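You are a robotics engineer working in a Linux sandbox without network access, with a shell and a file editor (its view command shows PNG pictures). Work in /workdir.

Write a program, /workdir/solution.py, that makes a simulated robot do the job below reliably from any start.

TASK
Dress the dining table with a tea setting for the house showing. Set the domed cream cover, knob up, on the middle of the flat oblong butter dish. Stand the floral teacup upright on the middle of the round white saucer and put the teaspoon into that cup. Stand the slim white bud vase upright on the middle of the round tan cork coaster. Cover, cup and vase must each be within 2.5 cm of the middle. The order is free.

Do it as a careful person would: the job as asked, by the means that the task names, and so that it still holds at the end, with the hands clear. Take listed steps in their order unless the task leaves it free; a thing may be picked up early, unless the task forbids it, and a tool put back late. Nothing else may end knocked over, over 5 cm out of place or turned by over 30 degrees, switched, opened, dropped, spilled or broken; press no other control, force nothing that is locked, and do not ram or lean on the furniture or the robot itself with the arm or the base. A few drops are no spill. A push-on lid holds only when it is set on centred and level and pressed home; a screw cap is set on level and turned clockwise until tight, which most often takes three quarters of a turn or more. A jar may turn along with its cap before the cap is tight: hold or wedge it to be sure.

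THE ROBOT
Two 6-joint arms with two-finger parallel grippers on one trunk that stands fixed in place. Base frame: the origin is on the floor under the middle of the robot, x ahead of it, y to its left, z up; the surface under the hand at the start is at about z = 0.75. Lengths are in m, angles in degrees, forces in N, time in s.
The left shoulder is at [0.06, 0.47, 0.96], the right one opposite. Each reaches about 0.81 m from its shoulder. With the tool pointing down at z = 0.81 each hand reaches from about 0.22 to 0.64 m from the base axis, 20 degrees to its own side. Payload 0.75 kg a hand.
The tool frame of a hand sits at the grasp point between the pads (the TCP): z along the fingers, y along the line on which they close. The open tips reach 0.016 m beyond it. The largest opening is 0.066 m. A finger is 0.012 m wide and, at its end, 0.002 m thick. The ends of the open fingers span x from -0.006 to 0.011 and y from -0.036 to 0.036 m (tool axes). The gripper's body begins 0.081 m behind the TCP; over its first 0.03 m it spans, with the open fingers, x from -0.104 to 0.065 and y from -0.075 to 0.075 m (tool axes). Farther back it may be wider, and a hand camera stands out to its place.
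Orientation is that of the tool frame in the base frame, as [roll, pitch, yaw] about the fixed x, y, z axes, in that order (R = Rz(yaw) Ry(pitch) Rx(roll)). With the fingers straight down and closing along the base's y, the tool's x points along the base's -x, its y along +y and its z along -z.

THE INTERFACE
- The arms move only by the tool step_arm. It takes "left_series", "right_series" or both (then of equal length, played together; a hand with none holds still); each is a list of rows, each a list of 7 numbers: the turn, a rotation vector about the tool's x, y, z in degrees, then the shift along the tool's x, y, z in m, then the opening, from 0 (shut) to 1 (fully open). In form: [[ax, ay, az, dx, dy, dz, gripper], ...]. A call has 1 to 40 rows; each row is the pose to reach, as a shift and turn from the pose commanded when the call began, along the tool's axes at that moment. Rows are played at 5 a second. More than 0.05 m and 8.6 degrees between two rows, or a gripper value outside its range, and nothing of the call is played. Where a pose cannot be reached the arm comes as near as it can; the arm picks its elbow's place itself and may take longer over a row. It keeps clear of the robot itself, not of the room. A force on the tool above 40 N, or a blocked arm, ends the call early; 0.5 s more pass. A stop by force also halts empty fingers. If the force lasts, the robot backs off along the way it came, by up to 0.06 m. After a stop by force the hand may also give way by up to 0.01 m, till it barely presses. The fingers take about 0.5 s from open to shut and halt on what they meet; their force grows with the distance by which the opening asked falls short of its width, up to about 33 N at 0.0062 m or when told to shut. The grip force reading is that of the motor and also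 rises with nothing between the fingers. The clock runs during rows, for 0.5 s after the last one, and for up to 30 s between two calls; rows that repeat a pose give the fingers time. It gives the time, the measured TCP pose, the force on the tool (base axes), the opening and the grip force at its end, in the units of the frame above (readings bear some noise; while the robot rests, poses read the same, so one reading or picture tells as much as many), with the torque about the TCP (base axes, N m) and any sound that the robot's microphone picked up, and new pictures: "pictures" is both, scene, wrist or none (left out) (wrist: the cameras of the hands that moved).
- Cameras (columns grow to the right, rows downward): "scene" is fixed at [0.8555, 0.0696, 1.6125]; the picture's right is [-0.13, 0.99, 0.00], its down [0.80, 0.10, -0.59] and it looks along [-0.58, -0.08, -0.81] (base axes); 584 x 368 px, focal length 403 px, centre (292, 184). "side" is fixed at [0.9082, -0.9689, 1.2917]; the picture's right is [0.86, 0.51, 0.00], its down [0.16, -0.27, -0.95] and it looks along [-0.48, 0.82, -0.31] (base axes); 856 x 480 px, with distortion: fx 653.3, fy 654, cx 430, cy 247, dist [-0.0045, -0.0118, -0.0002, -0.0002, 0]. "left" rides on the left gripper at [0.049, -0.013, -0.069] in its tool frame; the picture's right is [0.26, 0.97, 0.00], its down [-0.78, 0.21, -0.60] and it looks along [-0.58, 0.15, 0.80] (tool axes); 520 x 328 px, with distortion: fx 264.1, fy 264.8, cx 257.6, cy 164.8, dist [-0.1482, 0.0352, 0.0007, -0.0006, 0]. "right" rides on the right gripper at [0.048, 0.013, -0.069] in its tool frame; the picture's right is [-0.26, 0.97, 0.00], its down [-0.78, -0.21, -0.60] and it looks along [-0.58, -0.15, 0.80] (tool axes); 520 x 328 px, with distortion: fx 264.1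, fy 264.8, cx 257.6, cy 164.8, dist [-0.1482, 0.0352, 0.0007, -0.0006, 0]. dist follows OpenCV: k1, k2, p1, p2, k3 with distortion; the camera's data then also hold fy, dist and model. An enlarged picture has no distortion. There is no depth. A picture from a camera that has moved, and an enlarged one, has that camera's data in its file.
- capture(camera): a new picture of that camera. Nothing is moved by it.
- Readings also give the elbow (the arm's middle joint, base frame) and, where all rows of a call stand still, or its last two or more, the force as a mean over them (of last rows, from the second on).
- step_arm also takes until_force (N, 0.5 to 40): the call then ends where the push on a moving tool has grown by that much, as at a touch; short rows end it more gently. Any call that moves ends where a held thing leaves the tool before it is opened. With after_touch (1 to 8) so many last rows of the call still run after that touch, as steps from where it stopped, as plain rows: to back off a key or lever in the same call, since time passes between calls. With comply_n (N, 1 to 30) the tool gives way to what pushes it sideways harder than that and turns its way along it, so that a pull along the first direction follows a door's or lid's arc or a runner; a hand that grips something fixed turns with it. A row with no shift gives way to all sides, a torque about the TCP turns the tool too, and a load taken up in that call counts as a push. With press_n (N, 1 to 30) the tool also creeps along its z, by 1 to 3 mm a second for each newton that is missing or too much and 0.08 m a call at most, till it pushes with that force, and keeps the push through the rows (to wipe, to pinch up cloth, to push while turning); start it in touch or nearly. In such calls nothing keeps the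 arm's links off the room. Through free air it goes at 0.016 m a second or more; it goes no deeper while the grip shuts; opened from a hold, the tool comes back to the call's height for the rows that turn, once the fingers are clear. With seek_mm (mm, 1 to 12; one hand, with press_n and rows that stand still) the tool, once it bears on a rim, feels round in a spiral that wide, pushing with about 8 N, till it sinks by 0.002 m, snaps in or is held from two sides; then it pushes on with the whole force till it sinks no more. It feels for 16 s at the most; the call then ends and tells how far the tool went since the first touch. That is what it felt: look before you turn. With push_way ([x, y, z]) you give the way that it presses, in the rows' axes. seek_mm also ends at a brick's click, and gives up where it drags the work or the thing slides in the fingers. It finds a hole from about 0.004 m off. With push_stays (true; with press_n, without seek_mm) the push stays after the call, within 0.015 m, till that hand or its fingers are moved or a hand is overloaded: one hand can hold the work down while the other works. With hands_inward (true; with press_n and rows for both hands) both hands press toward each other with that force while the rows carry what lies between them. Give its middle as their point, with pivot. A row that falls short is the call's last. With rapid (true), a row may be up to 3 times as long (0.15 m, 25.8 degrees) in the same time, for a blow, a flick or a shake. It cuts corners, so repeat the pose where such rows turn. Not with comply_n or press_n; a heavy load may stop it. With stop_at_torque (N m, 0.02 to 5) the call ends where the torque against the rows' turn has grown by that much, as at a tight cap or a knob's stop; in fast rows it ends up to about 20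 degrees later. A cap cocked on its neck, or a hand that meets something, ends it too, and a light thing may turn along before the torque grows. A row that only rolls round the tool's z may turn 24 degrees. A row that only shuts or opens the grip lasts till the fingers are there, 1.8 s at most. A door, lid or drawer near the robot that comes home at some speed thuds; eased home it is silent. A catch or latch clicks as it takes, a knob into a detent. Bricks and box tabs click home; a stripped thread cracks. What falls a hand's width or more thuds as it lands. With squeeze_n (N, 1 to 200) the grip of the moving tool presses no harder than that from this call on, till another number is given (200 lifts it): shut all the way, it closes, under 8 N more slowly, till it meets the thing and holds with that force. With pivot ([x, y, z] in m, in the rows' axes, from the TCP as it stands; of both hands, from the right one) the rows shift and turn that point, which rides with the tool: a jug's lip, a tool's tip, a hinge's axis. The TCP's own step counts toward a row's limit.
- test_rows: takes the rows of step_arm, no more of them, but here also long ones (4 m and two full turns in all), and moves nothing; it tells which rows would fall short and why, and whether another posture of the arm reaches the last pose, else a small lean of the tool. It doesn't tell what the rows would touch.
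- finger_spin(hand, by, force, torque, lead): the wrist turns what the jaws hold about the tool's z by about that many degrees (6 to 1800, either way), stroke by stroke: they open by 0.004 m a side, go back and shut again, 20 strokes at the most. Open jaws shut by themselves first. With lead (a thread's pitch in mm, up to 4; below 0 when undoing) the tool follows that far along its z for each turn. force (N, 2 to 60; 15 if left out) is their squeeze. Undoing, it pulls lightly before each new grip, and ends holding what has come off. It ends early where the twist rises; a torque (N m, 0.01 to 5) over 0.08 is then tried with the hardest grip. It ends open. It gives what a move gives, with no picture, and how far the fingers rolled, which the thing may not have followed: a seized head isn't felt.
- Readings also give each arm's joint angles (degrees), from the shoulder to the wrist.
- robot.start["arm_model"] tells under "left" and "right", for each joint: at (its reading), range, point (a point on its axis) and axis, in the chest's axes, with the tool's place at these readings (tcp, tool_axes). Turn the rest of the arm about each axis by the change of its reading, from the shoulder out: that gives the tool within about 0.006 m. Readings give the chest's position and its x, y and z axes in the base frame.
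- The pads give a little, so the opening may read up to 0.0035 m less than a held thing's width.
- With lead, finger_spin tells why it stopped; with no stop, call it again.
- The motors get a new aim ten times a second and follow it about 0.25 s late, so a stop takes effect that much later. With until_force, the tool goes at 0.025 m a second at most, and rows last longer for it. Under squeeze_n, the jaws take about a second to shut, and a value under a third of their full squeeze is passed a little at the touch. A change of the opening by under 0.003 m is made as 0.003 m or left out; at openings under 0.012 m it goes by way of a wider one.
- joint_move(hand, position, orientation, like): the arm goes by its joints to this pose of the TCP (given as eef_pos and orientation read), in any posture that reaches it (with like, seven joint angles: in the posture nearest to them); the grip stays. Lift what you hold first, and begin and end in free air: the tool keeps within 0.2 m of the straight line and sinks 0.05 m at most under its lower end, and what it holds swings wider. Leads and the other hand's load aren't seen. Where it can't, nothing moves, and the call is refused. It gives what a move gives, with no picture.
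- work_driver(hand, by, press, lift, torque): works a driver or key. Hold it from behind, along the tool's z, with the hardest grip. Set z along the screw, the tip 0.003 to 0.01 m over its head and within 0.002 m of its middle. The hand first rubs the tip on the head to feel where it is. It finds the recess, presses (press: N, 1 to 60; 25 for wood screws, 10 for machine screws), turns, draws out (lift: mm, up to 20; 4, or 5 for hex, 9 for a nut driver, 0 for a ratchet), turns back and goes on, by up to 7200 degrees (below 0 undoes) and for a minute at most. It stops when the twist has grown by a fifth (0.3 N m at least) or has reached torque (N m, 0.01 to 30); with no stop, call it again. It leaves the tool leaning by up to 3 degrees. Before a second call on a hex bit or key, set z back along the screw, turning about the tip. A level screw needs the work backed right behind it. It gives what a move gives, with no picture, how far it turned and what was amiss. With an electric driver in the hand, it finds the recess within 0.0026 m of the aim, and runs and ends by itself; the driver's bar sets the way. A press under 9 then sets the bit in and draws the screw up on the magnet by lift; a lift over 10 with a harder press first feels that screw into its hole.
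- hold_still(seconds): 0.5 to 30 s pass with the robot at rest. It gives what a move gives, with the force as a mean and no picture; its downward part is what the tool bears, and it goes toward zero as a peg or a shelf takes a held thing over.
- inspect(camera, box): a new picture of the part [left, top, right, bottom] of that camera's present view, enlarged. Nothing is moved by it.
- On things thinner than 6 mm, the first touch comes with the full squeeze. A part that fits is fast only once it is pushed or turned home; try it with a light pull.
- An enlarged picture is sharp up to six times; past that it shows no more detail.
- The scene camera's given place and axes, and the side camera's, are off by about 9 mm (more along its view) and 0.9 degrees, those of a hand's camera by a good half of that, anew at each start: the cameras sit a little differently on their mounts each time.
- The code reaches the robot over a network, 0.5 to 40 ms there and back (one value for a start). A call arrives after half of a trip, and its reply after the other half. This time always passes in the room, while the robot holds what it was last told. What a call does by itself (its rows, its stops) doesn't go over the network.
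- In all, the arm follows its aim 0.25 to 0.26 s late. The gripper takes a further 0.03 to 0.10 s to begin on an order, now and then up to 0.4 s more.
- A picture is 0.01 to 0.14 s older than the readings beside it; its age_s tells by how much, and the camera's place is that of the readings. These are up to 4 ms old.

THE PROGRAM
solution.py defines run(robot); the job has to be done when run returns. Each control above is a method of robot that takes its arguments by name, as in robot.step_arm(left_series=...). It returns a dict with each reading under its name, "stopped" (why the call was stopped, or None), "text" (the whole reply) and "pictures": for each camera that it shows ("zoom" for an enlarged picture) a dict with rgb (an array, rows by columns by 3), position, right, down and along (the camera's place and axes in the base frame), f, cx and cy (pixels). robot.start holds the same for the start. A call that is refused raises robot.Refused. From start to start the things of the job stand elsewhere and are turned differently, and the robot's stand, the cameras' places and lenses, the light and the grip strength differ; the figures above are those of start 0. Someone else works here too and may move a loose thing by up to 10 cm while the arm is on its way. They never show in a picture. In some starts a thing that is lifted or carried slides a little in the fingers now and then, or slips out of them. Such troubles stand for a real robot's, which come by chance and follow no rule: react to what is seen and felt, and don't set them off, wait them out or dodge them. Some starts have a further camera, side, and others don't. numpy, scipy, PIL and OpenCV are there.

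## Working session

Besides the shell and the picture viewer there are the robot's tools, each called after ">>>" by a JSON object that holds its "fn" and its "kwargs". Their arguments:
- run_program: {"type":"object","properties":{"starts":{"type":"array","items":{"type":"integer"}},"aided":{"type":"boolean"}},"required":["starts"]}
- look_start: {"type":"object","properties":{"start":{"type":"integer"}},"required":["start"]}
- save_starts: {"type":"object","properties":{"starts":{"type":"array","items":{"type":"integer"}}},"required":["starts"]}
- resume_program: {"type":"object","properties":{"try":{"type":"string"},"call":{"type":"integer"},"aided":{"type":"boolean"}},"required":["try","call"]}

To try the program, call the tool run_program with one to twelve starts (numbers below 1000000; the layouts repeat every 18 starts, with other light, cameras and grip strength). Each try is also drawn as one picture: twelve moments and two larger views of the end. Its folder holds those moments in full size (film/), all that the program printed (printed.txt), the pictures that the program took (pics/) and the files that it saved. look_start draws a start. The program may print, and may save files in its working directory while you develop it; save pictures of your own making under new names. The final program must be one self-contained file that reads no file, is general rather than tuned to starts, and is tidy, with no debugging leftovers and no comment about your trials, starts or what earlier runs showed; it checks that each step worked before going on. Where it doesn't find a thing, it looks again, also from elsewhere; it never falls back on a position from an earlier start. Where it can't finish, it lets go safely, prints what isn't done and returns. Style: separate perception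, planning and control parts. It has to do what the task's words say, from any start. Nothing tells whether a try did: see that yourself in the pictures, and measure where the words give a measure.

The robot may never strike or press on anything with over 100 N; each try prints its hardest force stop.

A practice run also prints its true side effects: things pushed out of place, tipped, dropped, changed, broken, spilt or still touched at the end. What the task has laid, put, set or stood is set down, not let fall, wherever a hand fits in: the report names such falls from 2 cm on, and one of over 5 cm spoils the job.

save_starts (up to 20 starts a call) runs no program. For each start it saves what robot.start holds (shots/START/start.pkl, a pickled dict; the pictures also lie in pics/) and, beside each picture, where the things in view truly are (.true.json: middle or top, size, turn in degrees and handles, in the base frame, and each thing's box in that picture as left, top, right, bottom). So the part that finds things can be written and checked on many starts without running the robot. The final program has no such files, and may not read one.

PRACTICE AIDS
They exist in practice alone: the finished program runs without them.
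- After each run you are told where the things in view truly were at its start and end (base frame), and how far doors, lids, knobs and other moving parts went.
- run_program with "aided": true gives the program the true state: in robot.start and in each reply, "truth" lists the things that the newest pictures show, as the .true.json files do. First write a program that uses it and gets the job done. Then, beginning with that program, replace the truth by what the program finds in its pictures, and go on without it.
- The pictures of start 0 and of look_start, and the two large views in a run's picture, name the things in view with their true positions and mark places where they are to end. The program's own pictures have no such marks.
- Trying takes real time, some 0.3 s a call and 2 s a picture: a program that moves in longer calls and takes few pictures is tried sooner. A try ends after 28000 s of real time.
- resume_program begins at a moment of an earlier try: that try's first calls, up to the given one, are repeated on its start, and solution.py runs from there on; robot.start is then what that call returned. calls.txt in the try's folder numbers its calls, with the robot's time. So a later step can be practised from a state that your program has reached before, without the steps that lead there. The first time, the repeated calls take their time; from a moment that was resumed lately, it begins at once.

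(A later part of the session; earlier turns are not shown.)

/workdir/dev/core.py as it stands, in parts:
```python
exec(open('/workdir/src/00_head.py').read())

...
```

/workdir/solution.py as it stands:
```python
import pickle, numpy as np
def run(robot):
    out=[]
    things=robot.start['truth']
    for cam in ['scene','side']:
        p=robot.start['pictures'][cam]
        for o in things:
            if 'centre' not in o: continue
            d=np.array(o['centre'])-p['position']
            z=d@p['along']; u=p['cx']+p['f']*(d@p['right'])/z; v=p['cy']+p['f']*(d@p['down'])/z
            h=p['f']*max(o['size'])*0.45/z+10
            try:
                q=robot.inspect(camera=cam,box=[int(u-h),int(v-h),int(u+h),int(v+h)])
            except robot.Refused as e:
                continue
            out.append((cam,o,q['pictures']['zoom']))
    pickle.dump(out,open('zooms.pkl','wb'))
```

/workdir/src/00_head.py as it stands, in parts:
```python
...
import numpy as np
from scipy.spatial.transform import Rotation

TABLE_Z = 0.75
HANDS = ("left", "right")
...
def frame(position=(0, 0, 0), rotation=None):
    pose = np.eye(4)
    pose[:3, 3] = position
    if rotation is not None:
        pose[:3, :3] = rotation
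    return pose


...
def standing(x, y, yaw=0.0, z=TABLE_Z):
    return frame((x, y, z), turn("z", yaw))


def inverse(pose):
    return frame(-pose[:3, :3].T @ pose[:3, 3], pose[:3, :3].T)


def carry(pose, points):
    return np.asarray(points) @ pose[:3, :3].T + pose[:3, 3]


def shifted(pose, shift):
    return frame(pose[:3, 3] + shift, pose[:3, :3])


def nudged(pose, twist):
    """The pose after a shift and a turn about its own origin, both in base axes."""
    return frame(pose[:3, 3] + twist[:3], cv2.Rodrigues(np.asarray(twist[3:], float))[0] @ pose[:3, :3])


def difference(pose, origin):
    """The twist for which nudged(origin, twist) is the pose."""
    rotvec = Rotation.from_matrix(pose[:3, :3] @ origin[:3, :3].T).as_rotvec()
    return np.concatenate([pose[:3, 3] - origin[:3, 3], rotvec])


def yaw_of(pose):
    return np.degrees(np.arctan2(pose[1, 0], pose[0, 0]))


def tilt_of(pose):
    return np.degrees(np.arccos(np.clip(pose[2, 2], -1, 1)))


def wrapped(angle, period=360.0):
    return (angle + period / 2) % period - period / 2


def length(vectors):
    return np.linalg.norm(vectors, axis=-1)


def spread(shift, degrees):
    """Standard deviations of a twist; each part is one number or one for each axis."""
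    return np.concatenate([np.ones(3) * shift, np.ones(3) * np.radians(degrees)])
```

```bash
cd /workdir; export OMP_NUM_THREADS=1; cat > dev/errmodel.py <<'EOF'
import sys,pickle; sys.path.insert(0,'/workdir/dev')
from core import *
out=pickle.load(open('/workdir/dev/handerr.pkl','rb'))
st=pickle.load(open('/workdir/shots/0/start.pkl','rb'))
J6=[0,1,3,4,5,6]
def fk(h,q):
    m=st['arm_model'][h]; G=frame((0,0,0.96)); pts=[];ax=[]
    for j in J6:
        p=np.array(m['point'][j]);a=np.array(m['axis'][j]); a/=length(a)
        pts.append(carry(G,p)); ax.append(G[:3,:3]@a)
        R=cv2.Rodrigues(a*np.radians(q[j]-m['at'][j]))[0]; G=G@frame(p-R@p,R)
    T=G@frame(m['tcp'],np.array(m['tool_axes']).T); pts=np.array(pts);ax=np.array(ax)
    return T,np.vstack([np.cross(ax,T[:3,3]-pts).T,ax.T]),pts,ax
for h in HANDS:
    D=[o for o in out if o[1]==h and o[0]==0]
    print(h,'fk err',np.round(np.max([abs(difference(fk(h,o[5])[0],o[3])) for o in D],0)*[1e3,1e3,1e3,57,57,57],1))
    for o in D:
        T,J,pts,ax=fk(h,o[5]); print(o[2].ljust(6),np.round(o[5][J6]),np.round(np.degrees(np.linalg.solve(J,difference(o[4],o[3]))),2))
    for name in ('off','off+grav','off+slope'):
        A=[];b=[];W=[]
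        DD=[o for o in out if o[1]==h]
        for o in DD:
            T,J,pts,ax=fk(h,o[5]); tau=np.array([np.cross(T[:3,3]-0.1*T[:3,2]-p,[0,0,-1])@a for p,a in zip(pts,ax)])
            F=[J]+([J*tau] if name=='off+grav' else [])+([J*np.radians(o[5][J6]-[45,20,70,0,70,45])] if name=='off+slope' else [])
            A.append(np.hstack(F)); b.append(difference(o[4],o[3])); W.append(np.linalg.inv(np.linalg.inv(o[6])*4+np.diag(spread(0.0007,0.2)**2)))
        x=np.linalg.solve(sum(a.T@w@a for a,w in zip(A,W))+np.eye(A[0].shape[1])/0.1**2,sum(a.T@w@c for a,w,c in zip(A,W,b)))
        r=np.array([c-a@x for a,c in zip(A,b)])*[1e3,1e3,1e3,57,57,57]
        print(name,np.round(np.degrees(x),1),'rms',np.round(np.sqrt((r**2).mean(0)),2))
EOF
python3 dev/errmodel.py
```

```text
left fk err [0.4 0.4 0.4 0.1 0.1 0.1]
start  [40.  6. 85.  0. 90. 40.] [ 2.08  0.25 -0.43 -4.66 -0.06  0.53]
L0     [45.  6. 95. -0. 80. 45.] [ 2.07 -0.02  0.19 -4.69 -0.69  0.48]
L1     [ 45.  11. 106.   0.  62.  45.] [ 1.9   0.18 -0.03 -4.48 -0.69  0.15]
L2     [ 45.  11. 107.   0.  62.   0.] [ 1.91  0.43 -0.56 -4.4   0.    0.16]
L3     [ 45.  11. 107.  -0.  62. -45.] [ 2.05  0.56 -0.69 -4.68  0.15  0.46]
L4     [ 45.  11. 107.  -0.  62.  90.] [ 2.05  0.3  -0.26 -4.65 -0.52  0.2 ]
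L5     [30. 32. 70.  0. 78. 30.] [ 2.   -0.17  0.58 -4.73 -0.97  0.75]
L6     [30. 22. 92.  0. 48. -0.] [ 2.05  0.59 -0.93 -4.94  0.59  0.89]
L7     [ 28.  20. 106.   5.  15.  -6.] [ 1.69  0.74 -0.49 -3.35 -0.43 -1.37]
L8     [43. 35. 73.  1. 41. -2.] [ 1.73  1.5  -3.05 -4.31  2.4   0.22]
L9     [42. 43. 70.  5. 23. -6.] [ 1.49  1.12 -1.45 -2.65  0.37 -2.07]
L10    [51. 37. 69. -0. 76.  6.] [ 1.72  0.42 -0.84 -4.33  0.42  0.05]
L11    [ 45.  13. 107.  -0.  62.  45.] [ 1.87  0.15  0.07 -4.42 -0.88  0.06]
L12    [45.  6. 96. -0. 80. 45.] [ 2.09  0.    0.16 -4.75 -0.71  0.44]
off [ 1.9  0.4 -0.5 -4.5 -0.   0.1] rms [1.25 0.6  0.9  0.38 0.38 0.19]
off+grav [ 1.9  0.4 -0.5 -4.5 -0.1  0.1  0.   0.1  0.   2.7  2.3 -0. ] rms [1.33 0.62 0.9  0.35 0.36 0.19]
off+slope [ 1.9  0.4 -0.5 -4.5 -0.1  0.2  0.2  0.1  0.  -3.1 -0.1 -0.1] rms [1.3  0.67 0.91 0.36 0.37 0.17]
right fk err [0.6 0.5 0.6 0.1 0.1 0.1]
start  [52. 17. 78.  0. 86. 52.] [ 0.93 -0.94  1.37 -0.71 -2.98 -7.29]
gr0    [46. 28. 74.  0. 78. 46.] [ 1.   -0.89  1.42 -0.82 -2.89 -7.13]
gr60   [ 46.  28.  74.   0.  78. -14.] [ 1.08 -0.94  1.47 -1.01 -2.8  -7.13]
gr-30  [46. 28. 74.  0. 78. 76.] [ 0.94 -1.11  1.84 -0.79 -3.3  -7.22]
R0     [52. 16. 80.  0. 84. 52.] [ 0.9  -0.95  1.36 -0.64 -2.98 -7.32]
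R1     [55. 31. 85.  0. 64. 55.] [ 1.16 -0.71  1.19 -0.88 -3.01 -7.03]
R2     [55. 31. 85.  0. 63. 10.] [ 1.35 -0.63  1.05 -1.18 -2.8  -6.7 ]
R3     [ 55.  31.  85.   0.  63. -35.] [ 1.28 -0.6   1.18 -1.29 -3.05 -6.88]
R4     [ 55.  31.  85.   0.  63. 100.] [ 1.24 -0.67  1.27 -1.07 -3.26 -6.82]
R5     [52. 18. 79.  0. 84. 52.] [ 0.94 -0.94  1.31 -0.68 -2.94 -7.24]
R6     [30. 26. 69.  0. 86. 30.] [ 0.96 -1.48  2.41 -1.02 -3.36 -7.03]
R7     [30. 14. 91.  0. 57. -0.] [ 0.98 -1.15  1.76 -1.33 -3.09 -7.09]
R8     [43. 35. 56.  1. 64. -2.] [ 0.83 -0.96  1.3  -1.07 -2.37 -7.12]
R9     [43. 40. 64.  2. 46. -3.] [ 0.91 -1.18  1.86 -1.29 -2.77 -6.93]
R10    [43. 45. 64.  3. 25. -4.] [ 0.43 -0.51  0.86  0.59 -2.04 -8.31]
R11    [57. 44. 52. -2. 74.  8.] [ 1.52 -1.12  2.28 -1.85 -3.64 -6.42]
R12    [52. 18. 79.  0. 84. 52.] [ 0.95 -1.05  1.52 -0.7  -3.11 -7.32]
off [ 1.  -0.8  1.3 -0.8 -2.8 -7.2] rms [1.5  1.82 1.09 0.29 0.38 0.13]
off+grav [ 1.  -1.3  0.9 -0.8 -3.  -7.2  0.   0.8  1.9  4.8  1.2  0. ] rms [1.58 1.62 1.43 0.25 0.34 0.13]
off+slope [ 0.9 -0.9  1.5 -0.8 -3.  -7.2  0.8  0.1 -0.4 -3.6 -0.1  0.1] rms [1.48 1.2  1.3  0.23 0.37 0.14]
```

```bash
cd /workdir
python3 - <<'EOF'
s=open('src/00_head.py').read()
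s=s.replace("from scipy.spatial.transform import Rotation","from scipy.spatial import ConvexHull\nfrom scipy.spatial.transform import Rotation")
open('src/00_head.py','w').write(s)
EOF
cat > src/10_shapes.py <<'EOF'
def grid(*ranges):
    return np.array(list(itertools.product(*ranges)), float)


def around(reach, step):
    """Evenly spaced numbers from -reach to reach, with zero among them."""
    count = int(round(reach / step))
    return np.arange(-count, count + 1) * step


# ======================================================================================
# Models of the things and of the robot (sizes in mm)
# ======================================================================================

class Solid:
    """The convex hull of some points."""

    def __init__(self, millimetres):
        hull = ConvexHull(np.asarray(millimetres, float) / 1000)
        self.corners = hull.points[hull.vertices]
        self.planes = np.unique(hull.equations.round(5), axis=0)
        self.centre = (self.corners.min(0) + self.corners.max(0)) / 2
        self.radius = length(self.corners - self.centre).max()
        self.edges = hull.points[hull.simplices[:, [0, 1, 1, 2, 2, 0]].reshape(-1, 2)]

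    def gap(self, points, limit=0.05):
        """The least distance to the points, up to the limit; negative if one is inside."""
        near = points[length(points - self.centre) < self.radius + limit]
        if not len(near):
            return limit
        return min(limit, (near @ self.planes[:, :3].T + self.planes[:, 3]).max(1).min())

    def hides(self, eye, points, margin):
        """For each point, whether the solid, grown by the margin, lies between it and the eye."""
        rays, hidden = points - eye, np.zeros(len(points), bool)
        near = length(np.cross(rays, self.centre - eye)) < (self.radius + margin) * length(rays)
        if near.any():
            outside = self.planes[:, :3] @ eye + self.planes[:, 3] - margin
            slope = rays[near] @ self.planes[:, :3].T
            crossing = -outside / np.where(abs(slope) < 1e-9, 1e-9, slope)
            enter = np.where(slope < 0, crossing, 0).max(1)
            hidden[near] = enter < np.where(slope < 0, 1, np.minimum(crossing, 1)).min(1)
        return hidden


def ring(z, half_x, half_y=None, corner=None):
    """A circle, or a rectangle with round corners, at height z."""
    half_y = half_x if half_y is None else half_y
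    corner = half_y if corner is None else corner
    arcs = []
    for quarter, signs in enumerate([(1, 1), (-1, 1), (-1, -1), (1, -1)]):
        angles = np.radians(90 * quarter + np.linspace(0, 90, 9))
        middle = np.multiply(signs, (half_x - corner, half_y - corner))
        arcs.append(middle + corner * np.c_[np.cos(angles), np.sin(angles)])
    return np.c_[np.vstack(arcs), np.full(36, z)]


def loft(*rings):
    return Solid(np.vstack([ring(*sizes) for sizes in rings]))


def chain(sections):
    """The solids between each cross-section and the next."""
    return [Solid(np.vstack(pair)) for pair in zip(sections, sections[1:])]


def box(xs, ys, zs):
    return Solid(grid(xs, ys, zs))


class Shape:
    """Convex solids that make up a thing; its origin is the middle of its foot.

    rims:   rings that show as edges from above, though they are not on the silhouette.
    period: the turn about z after which it looks the same; 0 if it is round.
    tone:   "white", "tan" or "dark or shiny".
    """

    def __init__(self, solids, rims=(), period=360, tone="white"):
        self.solids, self.period, self.tone = solids, period, tone
        self.rims = [points / 1000 for points in rims]
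        self.corners = np.vstack([solid.corners for solid in solids])
        self.height = self.corners[:, 2].max()
        self.radius = length(self.corners[:, :2]).max()
        self.flat = self.height < 0.02
        edges = np.vstack([solid.edges for solid in solids])
        points = np.vstack([edges[:, 0] + t * (edges[:, 1] - edges[:, 0]) for t in np.linspace(0, 1, 20)])
        self.skin = points[np.unique(np.round(points / 0.007), axis=0, return_index=True)[1]]


def cup_shape():
    ball = grid(*[(-1, 0, 1)] * 3)
    ball *= 3.4 / np.maximum(length(ball), 1)[:, None]
    handle = [(42, 55), (57.6, 58.3), (65.3, 53.7), (68, 41.6), (53.4, 25), (36, 19.7)]
    body = [loft((0, 23.2), (7, 23.2)), loft((7, 23.2), (15, 34.6), (38.3, 42.2), (66, 44.3))]
    return Shape(body + chain([ball + (x, 0, z) for x, z in handle]), [ring(66, 44.3)])


def spoon_shape():
    """The bowl is at +x."""
    stem = [(-70, 1.8, 1.8), (-66, 3.7, 1.3), (-50, 4.2, 0.7), (-20, 2.6, 6.1), (18, 1.6, 12.5), (26, 2.4, 11.5)]
    sections = [grid([x], (-half, half), (z - 1.1, z + 1.1)) for x, half, z in stem]
    cos, sin = np.cos(np.radians(np.arange(0, 360, 15))), np.sin(np.radians(np.arange(0, 360, 15)))
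    bowl = [np.c_[47 + 23 * size * cos, 13.9 * size * sin * (1 - 0.07 * cos), np.full(24, z)]
            for size, z in ((1, 9.5), (0.7, 3.8), (0.3, 0))]
    return Shape(chain(sections) + [Solid(np.vstack(bowl))], tone="dark or shiny")


SHAPES = {
    "dish": Shape([loft((13, 94.7, 59, 30.5), (15, 94.7, 59, 30.5))], period=180),
    "saucer": Shape([loft((12.3, 71.4), (15.6, 69))], period=0),
    "coaster": Shape([loft((0, 49.6), (5, 49.6), (6, 47.7))], period=0, tone="tan"),
    "cover": Shape([loft((0, 75, 43, 17), (39.5, 72.8, 40.6, 17), (52.5, 63.7, 33, 13)),
                    loft((52, 6), (62, 5.5)),
                    loft((62, 5.5), (66, 11.5), (72, 10.5), (74.5, 6))], period=180),
    "vase": Shape([loft((0, 22.3), (30, 30), (70, 27), (115, 13.6)),
                   loft((115, 13.6), (149, 16.5), (150, 15.5))], [ring(150, 12.8)], period=0),
    "cup": cup_shape(),
    "spoon": spoon_shape(),
}

FULL_OPENING = 0.066
PAD_X = 0.003            # the middle of the pads, along the tool's x
TIP_Z = 0.016            # the ends of the fingers, along the tool's z
FINGER_TIP = Shape(chain([grid((-1.9, 7.9), (0, 2.3), [16]), grid((-20, 18), (5, 23.8), [-34])]),
                   tone="dark or shiny")
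FINGER = FINGER_TIP.solids + chain([grid((-20, 18), (5, 23.8), [-34]), grid((-31, 29), (5, 31), [-54]),
                                    grid((-22, 22), (0, 31), [-81])])
HAND_BODY = [box((-32, 32), (-75, 75), (-81, -114)),
             box((-36, 30), (-27, 27), (-114, -215)),
             box((-112, -36), (-24, 24), (-98, -158))]
HAND_CAMERA = box((32, 66), (-27, 27), (-64, -100))
ARM_LINK = box((-20, 325), (-35, 35), (-35, 35))


def finger_poses(opening):
    """The two fingers in the tool frame."""
    return [frame((0, side * opening / 2, 0), np.diag([1.0, side, 1.0])) for side in (1, -1)]


def fingers(tool, opening):
    """The fingers as bodies, which are pairs of a solid and its pose."""
    return [(solid, tool @ pose) for pose in finger_poses(opening) for solid in FINGER]


def gripper(tool, opening):
    return fingers(tool, opening) + [(solid, tool) for solid in HAND_BODY + [HAND_CAMERA]]


def bodies_of(name, pose):
    return [(solid, pose) for solid in SHAPES[name].solids]
EOF
cat > src/20_perception.py <<'EOF'
# ======================================================================================
# Perception: outlines against edges
# ======================================================================================

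EDGE_NOISE = 2.0         # pixels; large, since neighbouring points of an outline err alike
FIRM = spread(1e-5, 1e-3)
LOOSE_ON_TABLE = spread((0.02, 0.02, 1e-4), (0.01, 0.01, 20))


class Belief:
    """A pose with a Gaussian prior on its twist. A fit changes pose and covariance."""

    def __init__(self, pose, doubt):
        self.pose = self.prior = pose
        self.covariance = np.diag(doubt ** 2) if doubt.ndim == 1 else doubt
        self.weight = np.linalg.inv(self.covariance)


def camera_pose(picture):
    axes = np.c_[picture["right"], picture["down"], picture["along"]]
    return frame(picture["position"], Rotation.from_matrix(axes).as_matrix())


class View:
    """A picture without distortion, with its camera at carrier.pose @ mount.

    screens are the bodies of the robot that may stand in front of the things.
    """

    def __init__(self, picture, carrier, mount=np.eye(4), screens=(), margin=0.0):
        self.carrier, self.mount, self.screens, self.margin = carrier, mount, screens, margin
        self.focal, self.centre = picture["f"], np.array([picture["cx"], picture["cy"]]) - 0.5
        rgb = picture["rgb"]
        valid = np.ones(rgb.shape[:2], np.uint8)
        if picture.get("dist") is not None:
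            border = np.array([40, 20])
            lens = self._matrix(picture.get("fy", self.focal))
            self.centre = self.centre + border
            size = tuple(int(n) for n in np.array(rgb.shape[1::-1]) + 2 * border)
            maps = cv2.initUndistortRectifyMap(lens, np.asarray(picture["dist"], float), None,
                                               self._matrix(self.focal), size, cv2.CV_32FC1)
            valid = cv2.remap(valid, *maps, cv2.INTER_NEAREST)
            rgb = cv2.remap(rgb, *maps, cv2.INTER_CUBIC, borderMode=cv2.BORDER_REPLICATE)
        self.valid = cv2.erode(valid, np.ones((7, 7), np.uint8), borderValue=0)
        self.image = cv2.GaussianBlur(rgb.astype(np.float32), (0, 0), 0.8)
        self._directions = {}

    def _matrix(self, focal_y):
        return np.array([[self.focal, 0, self.centre[0]], [0, focal_y, self.centre[1]], [0, 0, 1]])

    @property
    def pose(self):
        return self.carrier.pose @ self.mount

    def project(self, local):
        """Pixels of points that are given in the camera's frame."""
        return self.centre.astype(local.dtype) + self.focal * local[..., :2] / np.maximum(local[..., 2:], 0.005)

    def pixels(self, points):
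        return self.project(carry(inverse(self.pose), points))

    def pixel_size(self, point):
        return max(carry(inverse(self.pose), point)[2], 0.05) / self.focal

    def shows(self, points, others=()):
        """For each point, whether it is in the picture and neither the robot nor other bodies hide it."""
        seen = sample(self.valid, self.pixels(points)[None], cv2.INTER_NEAREST)[0] > 0
        eye = self.pose[:3, 3]
        for bodies, margin in ((self.screens, self.margin), (others, 0.002)):
            for solid, pose in bodies:
                if seen.any():
                    back = np.linalg.inv(pose)
                    seen[seen] = ~solid.hides(carry(back, eye), carry(back, points[seen]), margin)
        return seen

    def directions(self, blur):
        """Per pixel: the edge's direction as a doubled angle, and the direction of growing brightness.

        Both are normalised, so that faint and strong edges count nearly alike and grain hardly at all.
        """
        if blur not in self._directions:
            dx, dy = (cv2.Sobel(self.image, cv2.CV_32F, *order, scale=1 / 8) for order in ((1, 0), (0, 1)))
            energy = (dx * dx + dy * dy).mean(2) + 2.5 ** 2
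            maps = np.dstack([(dx * dx - dy * dy).mean(2) / energy, (2 * dx * dy).mean(2) / energy,
                              dx.mean(2) / np.sqrt(energy), dy.mean(2) / np.sqrt(energy)])
            self._directions[blur] = cv2.GaussianBlur(maps * self.valid[..., None], (0, 0), blur)
        return self._directions[blur]


def sample(image, pixels, method=cv2.INTER_LINEAR):
    if not pixels.size:
        return np.zeros(pixels.shape[:2] + image.shape[2:], image.dtype)
    return cv2.remap(image, np.clip(pixels, -9, 9999).astype(np.float32), None, method)


def depth_inside(polygon, pixels):
    """How far the pixels lie inside a convex polygon."""
    sides = np.roll(polygon, -1, 0) - polygon
    inward = np.c_[-sides[:, 1], sides[:, 0]] / (length(sides)[:, None] + 1e-12)
    return (pixels @ inward.T - np.sum(polygon * inward, 1) + 1e3 * (length(sides) < 1e-6)).min(1)


class Outline:
    """Points of a shape that make edges in a view, with their outward normals in the picture."""

    def __init__(self, shape, pose, view, count=100):
        local = inverse(view.pose) @ pose
        loops = []
        for corners in [solid.corners for solid in shape.solids] + shape.rims:
            pixels = view.project(carry(local, corners))
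            order = cv2.convexHull(pixels.astype(np.float32), returnPoints=False)[:, 0]
            loops.append((corners[order], pixels[order]))
        whole = cv2.convexHull(np.vstack([polygon for _, polygon in loops]).astype(np.float32))
        self.step = max(2.0, cv2.arcLength(whole, True) / count)
        points, normals, owners = [], [], []
        for index, (corners, polygon) in enumerate(loops):
            sides = np.roll(polygon, -1, 0) - polygon
            lengths = length(sides) + 1e-9
            ends = np.cumsum(lengths)
            along = np.arange(self.step / 2, ends[-1], self.step)
            side = np.searchsorted(ends, along)
            share = 1 - (ends[side] - along) / lengths[side]
            points.append(corners[side] + share[:, None] * (np.roll(corners, -1, 0) - corners)[side])
            normals.append(np.c_[sides[side, 1], -sides[side, 0]] / lengths[side, None])
            owners.append(np.full(len(side), index))
        self.points, self.normals, owners = np.vstack(points), np.vstack(normals), np.concatenate(owners)
        on_rim = owners >= len(shape.solids)
        self.bright = ~on_rim & (shape.tone == "white")
        beside = view.project(carry(local, self.points)) + 0.5 * self.normals
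        outer = carry(local, self.points)[:, 2] > 0.02
        for index in range(len(shape.solids)):
            outer &= on_rim | (owners == index) | (depth_inside(loops[index][1], beside) < 0)
        self.total = max(1, outer.sum())
        self.keep(outer)

    def keep(self, mask):
        self.points, self.normals, self.bright = self.points[mask], self.normals[mask], self.bright[mask]
        return self

    def agreement(self, view, pixels, blur):
        """How well each row of pixels, one row for each trial pose, runs along edges."""
        x, y = self.normals.T
        doubled, brighter = 1 - 0.5 * self.bright, -0.5 * self.bright
        wanted = np.c_[doubled * (x * x - y * y), doubled * 2 * x * y, brighter * x, brighter * y]
        found = sample(view.directions(blur), pixels)
        return found.reshape(len(pixels), -1) @ wanted.astype(np.float32).ravel()

    def nearest_edges(self, view, pixels, doubt):
        """For each point, the offset along its normal to the likeliest edge, and that edge's weight."""
        offsets = around(3 * doubt + 2, 0.5)
        lines = pixels[:, None] + offsets[:, None] * self.normals[:, None]
        tangents = np.c_[-self.normals[:, 1], self.normals[:, 0]][:, None]
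        colours = sum(sample(view.image, lines + side * tangents) for side in (-1, 0, 1)) / 3
        fall = colours[:, :-2] - colours[:, 2:]
        strength = length(fall) / np.sqrt(3) * np.where(self.bright[:, None] & (fall.sum(2) < 0), 0.4, 1)
        before, here, after = strength[:, :-2], strength[:, 1:-1], strength[:, 2:]
        peak, offsets = (here > before) & (here >= after), offsets[2:-2]
        best = (peak * np.sqrt(here) * np.exp(-0.5 * (offsets / (1.5 * doubt)) ** 2)).argmax(1)
        before, here, after, peak = (a[np.arange(len(best)), best] for a in (before, here, after, peak))
        between = 0.25 * np.clip((before - after) / np.minimum(before - 2 * here + after, -1e-6), -1, 1)
        return offsets[best] + between, peak * here ** 2 / (here ** 2 + 16)


def seen_outline(view, name, poses, count=100):
    """The part of a thing's outline that the view shows, among the other things at their poses."""
    outline = Outline(SHAPES[name], poses[name], view, count)
    others = [body for other, pose in poses.items() if other != name and not SHAPES[other].flat
              for body in bodies_of(other, pose)]
    return outline.keep(view.shows(carry(poses[name], outline.points), others))


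def adjust(matches, doubts):
    """Move the beliefs till outlines lie on edges.

    matches() lists (view, belief, outline). doubts are the pixel errors expected, one for each round.
    """
    for doubt in doubts:
        pairs = [pair for pair in matches() if len(pair[2].points) > 3]
        beliefs = list(dict.fromkeys(b for view, belief, _ in pairs for b in (view.carrier, belief)))
        if not beliefs:
            return
        slots = {belief: np.arange(6) + 6 * index for index, belief in enumerate(beliefs)}
        normal, pull = np.zeros((6 * len(beliefs),) * 2), np.zeros(6 * len(beliefs))
        for belief, slot in slots.items():
            normal[np.ix_(slot, slot)] += belief.weight
            pull[slot] -= belief.weight @ difference(belief.pose, belief.prior)
        for view, belief, outline in pairs:
            points = carry(belief.pose, outline.points)
            local = carry(inverse(view.pose), points)
            offsets, weights = outline.nearest_edges(view, view.project(local), doubt)
            weights = weights / (1 + (offsets / doubt) ** 2) ** 1.5 / EDGE_NOISE ** 2
            slope = np.c_[outline.normals, -np.sum(outline.normals * local[:, :2], 1) / local[:, 2]]
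            slope = (slope * view.focal / local[:, 2:]) @ view.pose[:3, :3].T
            jacobian = np.c_[slope, np.cross(points - belief.pose[:3, 3], slope),
                             -slope, -np.cross(points - view.carrier.pose[:3, 3], slope)]
            slot = np.r_[slots[belief], slots[view.carrier]]
            normal[np.ix_(slot, slot)] += jacobian.T @ (jacobian * weights[:, None])
            pull[slot] += jacobian.T @ (weights * offsets)
        covariance = np.linalg.inv(normal)
        step = covariance @ pull
        for belief, slot in slots.items():
            belief.pose = nudged(belief.pose, step[slot])
            belief.covariance = covariance[np.ix_(slot, slot)]


def fit(views, beliefs, doubts, others=None):
    """Adjust the things that have beliefs, and the cameras; other things only hide them."""
    def matches():
        poses = {**(others or {}), **{name: belief.pose for name, belief in beliefs.items()}}
        return [(view, belief, seen_outline(view, name, poses)) for view in views for name, belief in beliefs.items()]
    adjust(matches, doubts)


def evidence(view, name, poses):
    """The share of a thing's outline that the view shows, and the share of that which lies on edges."""
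    outline = seen_outline(view, name, poses)
    if len(outline.points) < 8:
        return 0.0, 0.0
    pixels = view.pixels(carry(poses[name], outline.points))
    slack = np.clip(0.0008 / view.pixel_size(poses[name][:3, 3]), 0.7, 3.0)
    lines = pixels[:, None] + np.linspace(-slack, slack, 5)[:, None] * outline.normals[:, None]
    x, y = outline.normals.T[:, :, None]
    found = sample(view.directions(0.5), lines)
    along = (found[..., 0] * (x * x - y * y) + found[..., 1] * 2 * x * y).max(1)
    offsets, weights = outline.nearest_edges(view, pixels, 2.0 * slack)
    on_edge = np.clip(along / 0.6, 0, 1) * np.where(weights > 0, np.exp(-0.5 * (offsets / (2 * slack)) ** 2), 0)
    return len(outline.points) / outline.total, float(on_edge.mean())


def tone_fits(view, name, pose):
    """Whether the colour within the outline suits the thing: only the coaster is tan."""
    shape = SHAPES[name]
    if shape.tone == "dark or shiny":
        return True
    points = carry(pose, 0.6 * shape.skin + 0.4 * shape.skin.mean(0))
    points = points[view.shows(points)]
    if not len(points):
        return True
    red, _, blue = np.median(sample(view.image, view.pixels(points)[None])[0], 0)
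    return ((red - blue) / (red + 10) > 0.25) == (shape.tone == "tan")


def search(view, name, rest, spots, others, keep=4):
    """The best poses for a thing that lies as rest says, at any yaw near any of the spots.

    Each spot stands for a square of the table, SPOT wide.
    """
    shape = SHAPES[name]
    period = shape.period if tilt_of(rest) < 1 else 360
    yaws = np.arange(0, period, 8 if shape.radius > 0.07 and name != "cup" else 30) if period else [0]
    screens = [body for other, pose in others.items() if not SHAPES[other].flat for body in bodies_of(other, pose)]
    to_camera, trials = inverse(view.pose), []
    for x, y in spots:
        size = view.pixel_size((x, y, TABLE_Z))
        blur = 1.5 if size > 0.0012 else 3.0
        step = max(0.003, 1.5 * blur * size)
        shifts = grid(around(SPOT / 2, step), around(SPOT / 2, step), [0])
        if not view.shows(shifts[::7] + (x, y, TABLE_Z + 0.01), screens).any():
            continue
        moves = (shifts @ to_camera[:3, :3].T).astype(np.float32)
        for yaw in yaws:
            pose = standing(x, y, yaw) @ rest
            outline = Outline(shape, pose, view, 50)
            if len(outline.points):
                local = carry(to_camera @ pose, outline.points).astype(np.float32)
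                scores = outline.agreement(view, view.project(local + moves[:, None]), blur) / outline.total
                trials.append((scores.max(), shifted(pose, shifts[scores.argmax()])))
    best = []
    for _, pose in sorted(trials, key=lambda trial: -trial[0]):
        distinct = all(length(pose[:3, 3] - other[:3, 3]) > 0.02 or
                       (period and abs(wrapped(yaw_of(pose) - yaw_of(other), period)) > 25) for other in best)
        if distinct and len(best) < keep:
            best.append(pose)
    return best
EOF
cat > dev/build.py <<'EOF'
import glob,sys
parts=[open(f).read().strip('\n') for f in sorted(glob.glob('/workdir/src/*.py'))]
text='\n\n\n'.join(parts)+'\n'
open('/workdir/dev/sol.py','w').write(text)
if len(sys.argv)>1:
    for extra in sys.argv[1:]: text+='\n\n'+open(f'/workdir/dev/{extra}.py').read()
open('/workdir/solution.py','w').write(text)
EOF
echo "SPOT = 0.12" >> src/20_perception.py
cat > dev/util.py <<'EOF'
import sys,pickle,json,time; sys.path.insert(0,'/workdir/dev')
from sol import *
from PIL import Image
NAMES={'butter dish lid':'cover','floral teacup':'cup','teaspoon':'spoon','bud vase':'vase','coaster':'coaster','gold-rimmed saucer':'saucer','butter dish':'dish'}
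def truth_poses(tr):
    out={}
    for o in tr:
        if 'centre' in o and o['name'] in NAMES:
            n=NAMES[o['name']]; T=standing(*o['centre'][:2],o['yaw'],o['foot_top_z'][0])
            if n=='cup': T=T@frame((-0.0143,0,0))
            out[n]=T
    return out
def layout(s):
    out={}
    for c in('scene','side'): out.update(truth_poses(json.load(open(f'/workdir/shots/{s%18}/pics/000_{c}.true.json'))['things']))
    return out
def shot(s): return pickle.load(open(f'/workdir/shots/{s}/start.pkl','rb'))
def draw(view,poses,scale=1,bodies=()):
    im=cv2.resize(np.clip(view.image,0,255).astype(np.uint8),None,fx=scale,fy=scale,interpolation=cv2.INTER_CUBIC)
    for solid,T in bodies:
        q=view.pixels(carry(T,solid.corners)); cv2.polylines(im,[cv2.convexHull(np.clip((q+0.5)*scale,-5000,5000).astype(np.int32))],True,(0,255,0))
    for name in poses:
        o=seen_outline(view,name,poses,150)
        for p in view.pixels(carry(poses[name],o.points)):
            x,y=np.round((p+0.5)*scale-0.5).astype(int)
            if 0<=x<im.shape[1] and 0<=y<im.shape[0]: im[y:y+2,x:x+2]=(255,0,0)
    return im
def montage(ims,cols,path,size=None):
    ims=[Image.fromarray(i) if not isinstance(i,Image.Image) else i for i in ims]
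    w,h=size or (max(i.size[0] for i in ims),max(i.size[1] for i in ims))
    W=Image.new('RGB',(w*cols,h*((len(ims)+cols-1)//cols)))
    for j,i in enumerate(ims):
        if size: i=i.copy(); i.thumbnail(size,Image.LANCZOS)
        W.paste(i,(j%cols*w,j//cols*h))
    W.save(path)
EOF
cat > dev/t_search.py <<'EOF'
from util import *
for s in range(int(sys.argv[1]),int(sys.argv[2])):
    st=shot(s); tr=layout(s); p=st['pictures']['scene']; v=View(p,Belief(camera_pose(p),FIRM))
    spots=grid(np.arange(0.26,0.8,SPOT),np.arange(-0.48,0.55,SPOT)); t=time.time(); line=f'{s:2d}'
    for name in SHAPES:
        res=[]
        for T in search(v,name,np.eye(4),spots,{},6):
            b=Belief(T,LOOSE_ON_TABLE); fit([v],{name:b},[2,2,1.5,1,1]); sh,e=evidence(v,name,{name:b.pose})
            ok=length(b.pose[:2,3]-tr[name][:2,3])<0.03 and (SHAPES[name].period==0 or name=='cup' or abs(wrapped(yaw_of(b.pose)-yaw_of(tr[name]),SHAPES[name].period))<8)
            res.append((e*(sh>0.5)*tone_fits(v,name,b.pose),ok))
        line+=f' {name} {max([e for e,o in res if o],default=0):.2f}/{max([e for e,o in res if not o],default=0):.2f}'
    print(line,f'{time.time()-t:.0f}s',flush=True)
EOF
python3 dev/build.py; export OMP_NUM_THREADS=1; cd dev; (python3 t_search.py 0 10 > /tmp/o1 2>&1 &  python3 t_search.py 10 20 > /tmp/o2 2>&1; wait); cat /tmp/o1 /tmp/o2
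```

```text
 0 dish 0.89/0.52 saucer 0.97/0.42 coaster 0.00/0.00 cover 0.93/0.70 vase 0.91/0.37 cup 0.87/0.00 spoon 0.00/0.74 11s
 1 dish 0.96/0.64 saucer 0.95/0.43 coaster 0.00/0.00 cover 0.99/0.68 vase 0.93/0.40 cup 0.92/0.00 spoon 0.00/0.79 12s
 2 dish 0.98/0.62 saucer 0.99/0.46 coaster 0.95/0.47 cover 0.98/0.63 vase 0.94/0.33 cup 0.92/0.00 spoon 0.00/0.69 10s
 3 dish 0.88/0.51 saucer 0.94/0.40 coaster 0.91/0.57 cover 0.93/0.55 vase 0.92/0.33 cup 0.87/0.00 spoon 0.00/0.76 14s
 4 dish 0.88/0.60 saucer 0.93/0.43 coaster 0.89/0.49 cover 0.86/0.53 vase 0.82/0.49 cup 0.86/0.00 spoon 0.00/0.70 13s
 5 dish 0.96/0.64 saucer 0.85/0.55 coaster 0.00/0.96 cover 0.92/0.63 vase 0.26/0.88 cup 0.00/0.60 spoon 0.00/0.62 12s
 6 dish 0.96/0.64 saucer 0.89/0.44 coaster 0.90/0.00 cover 0.91/0.50 vase 0.00/0.42 cup 0.00/0.54 spoon 0.00/0.74 12s
 7 dish 0.99/0.56 saucer 0.98/0.43 coaster 0.00/0.00 cover 0.94/0.60 vase 0.80/0.41 cup 0.85/0.00 spoon 0.00/0.72 11s
 8 dish 0.98/0.57 saucer 0.99/0.48 coaster 0.00/0.00 cover 0.95/0.62 vase 0.94/0.39 cup 0.92/0.00 spoon 0.00/0.75 11s
 9 dish 0.80/0.55 saucer 0.92/0.36 coaster 0.00/0.00 cover 0.76/0.59 vase 0.73/0.32 cup 0.80/0.00 spoon 0.00/0.65 12s
10 dish 0.98/0.59 saucer 1.00/0.43 coaster 0.85/0.00 cover 0.92/0.57 vase 0.79/0.40 cup 0.92/0.00 spoon 0.00/0.70 11s
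11 dish 0.99/0.49 saucer 0.98/0.49 coaster 0.91/0.00 cover 1.00/0.68 vase 0.90/0.36 cup 0.92/0.00 spoon 0.00/0.68 10s
12 dish 0.00/0.78 saucer 0.00/0.91 coaster 0.81/0.00 cover 0.00/0.90 vase 0.83/0.41 cup 0.00/0.86 spoon 0.00/0.72 9s
13 dish 0.95/0.50 saucer 0.98/0.47 coaster 0.00/0.00 cover 0.93/0.71 vase 0.84/0.38 cup 0.89/0.00 spoon 0.00/0.63 9s
14 dish 0.00/0.75 saucer 0.00/0.76 coaster 0.00/0.88 cover 0.47/0.81 vase 0.00/0.72 cup 0.00/0.76 spoon 0.00/0.59 11s
15 dish 0.98/0.49 saucer 0.99/0.37 coaster 0.83/0.00 cover 0.87/0.58 vase 0.82/0.37 cup 0.89/0.00 spoon 0.00/0.68 13s
16 dish 0.98/0.53 saucer 0.99/0.38 coaster 0.75/0.00 cover 0.92/0.52 vase 0.78/0.41 cup 0.89/0.00 spoon 0.00/0.72 11s
17 dish 0.96/0.55 saucer 0.98/0.54 coaster 0.00/0.00 cover 0.93/0.68 vase 0.93/0.50 cup 0.85/0.00 spoon 0.00/0.70 8s
18 dish 0.91/0.59 saucer 0.93/0.49 coaster 0.97/0.00 cover 0.91/0.55 vase 0.93/0.38 cup 0.89/0.00 spoon 0.82/0.64 10s
19 dish 0.97/0.56 saucer 0.93/0.38 coaster 0.97/0.00 cover 0.90/0.53 vase 0.83/0.40 cup 0.92/0.00 spoon 0.00/0.62 13s
```

```bash
cd /workdir; ls src dev; export OMP_NUM_THREADS=1; cd dev; cat > t_tone.py <<'EOF'
from util import *
ims=[]
for s in range(20):
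    st=shot(s); tr=layout(s); line=f'{s:2d}'
    for c in ('scene','side'):
        p=st['pictures'][c]; cam=Belief(camera_pose(p),spread(0.009,0.9)); v=View(p,cam)
        if s in(5,6,12,14) and c=='scene': ims.append(draw(v,tr))
        fit([v],{n:Belief(T,FIRM) for n,T in tr.items() if n!='spoon'},[8,8,6,4,3,2,1,1])
        if s in(5,6,12,14) and c=='scene': ims.append(draw(v,tr))
        line+=f' | {np.round(difference(cam.pose,cam.prior)*[1e3,1e3,1e3,57,57,57],1)}' if c=='scene' else ' |'
        for n in('coaster','saucer','cover'):
            pts=carry(tr[n],0.6*SHAPES[n].skin+0.4*SHAPES[n].skin.mean(0)); r,g,b=np.median(sample(v.image,v.pixels(pts)[None])[0],0)
            line+=f' {n[:3]} {(r-b)/(r+10):.2f}'
        line+=' spoon %.2f'%evidence(v,'spoon',tr)[1]
    print(line)
montage(ims[::2]+ims[1::2],4,'/tmp/a.png',(440,280))
EOF
python3 t_tone.py
```

```text
dev:
build.py
core.py
errmodel.py
finger.pkl
fitfinger.py
fitshape.py
fitshape2.py
handerr.pkl
handerr.py
par0.pkl
par1.pkl
rect.py
sol.py
t_search.py
util.py

src:
00_head.py
10_shapes.py
20_perception.py
 0 | [ -1.9  -3.3 -13.    0.4   0.3   0.3] coa 0.22 sau -0.04 cov -0.01 spoon 0.68 | coa 0.32 sau -0.05 cov -0.03 spoon 0.67
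 1 | [ 0.9  1.9  1.6 -0.3 -0.6 -0.4] coa 0.21 sau -0.03 cov -0.00 spoon 0.74 | coa 0.35 sau -0.02 cov 0.05 spoon 0.72
 2 | [-4.8  7.1  6.5 -0.1  0.2 -0.1] coa 0.29 sau 0.00 cov 0.02 spoon 0.70 | coa 0.39 sau -0.08 cov 0.05 spoon 0.78
 3 | [-2.1  2.6 -7.3  0.2 -0.3  0.3] coa 0.44 sau 0.02 cov 0.05 spoon 0.75 | coa 0.37 sau 0.02 cov 0.04 spoon 0.72
 4 | [  3.4  -4.1 -13.2  -0.3   0.1   0.6] coa 0.49 sau -0.01 cov 0.03 spoon 0.74 | coa 0.53 sau 0.08 cov 0.06 spoon 0.75
 5 | [ 0.  -6.5 -7.1 -0.9  0.6  0.2] coa 0.30 sau 0.00 cov 0.01 spoon 0.68 | coa 0.32 sau -0.01 cov 0.02 spoon 0.77
 6 | [-10.2  -0.5  -5.4  -0.2   0.7   1.1] coa 0.31 sau 0.01 cov 0.08 spoon 0.76 | coa 0.30 sau 0.01 cov 0.01 spoon 0.83
 7 | [-0.4  2.7 -9.  -0.6  0.6  0.6] coa 0.24 sau 0.01 cov 0.03 spoon 0.73 | coa 0.20 sau 0.00 cov -0.02 spoon 0.68
 8 | [12.6 -3.9 -2.1 -0.2  0.1  0.3] coa 0.23 sau -0.08 cov -0.06 spoon 0.79 | coa 0.32 sau -0.00 cov -0.03 spoon 0.79
 9 | [-13.1   6.8 -20.6  -0.    0.2   0.6] coa 0.21 sau -0.00 cov 0.03 spoon 0.81 | coa 0.22 sau -0.02 cov 0.01 spoon 0.72
10 | [12.3  0.  12.6  0.5 -0.6  0.3] coa 0.30 sau 0.04 cov 0.08 spoon 0.71 | coa 0.30 sau -0.02 cov -0.01 spoon 0.73
11 | [-0.4 -3.4 -8.2 -0.3  0.6 -0.1] coa 0.34 sau 0.02 cov 0.03 spoon 0.85 | coa 0.36 sau 0.04 cov 0.07 spoon 0.61
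12 | [ 8.6  6.9  3.9  0.7  0.  -0.8] coa 0.29 sau -0.05 cov -0.00 spoon 0.77 | coa 0.24 sau -0.04 cov -0.02 spoon 0.68
13 | [ -3.5  -0.7 -12.2  -0.2   0.3  -0.5] coa 0.21 sau -0.04 cov -0.01 spoon 0.77 | coa 0.30 sau 0.04 cov 0.09 spoon 0.65
14 | [ 9.1 -3.6 -1.7 -0.9  1.4 -0.9] coa 0.27 sau 0.00 cov 0.05 spoon 0.82 | coa 0.30 sau 0.02 cov 0.02 spoon 0.69
15 | [ 2.4  1.1  8.3 -0.6 -0.4  0. ] coa 0.25 sau -0.02 cov 0.01 spoon 0.78 | coa 0.28 sau -0.04 cov 0.00 spoon 0.78
16 | [ 2.5  1.7  4.5 -0.3  0.   0.5] coa 0.35 sau 0.06 cov 0.08 spoon 0.69 | coa 0.29 sau -0.03 cov -0.02 spoon 0.73
17 | [ 1.6 11.7  8.6 -0.4 -0.6 -0. ] coa 0.20 sau -0.05 cov -0.03 spoon 0.74 | coa 0.19 sau -0.09 cov -0.02 spoon 0.73
18 | [-3.1 11.5 -0.3 -0.5 -0.2  0.8] coa 0.25 sau -0.01 cov 0.01 spoon 0.74 | coa 0.31 sau 0.02 cov 0.12 spoon 0.66
19 | [-8.5  7.3  2.8 -0.3  0.4  0.4] coa 0.28 sau 0.07 cov 0.09 spoon 0.81 | coa 0.20 sau -0.04 cov -0.03 spoon 0.71
```

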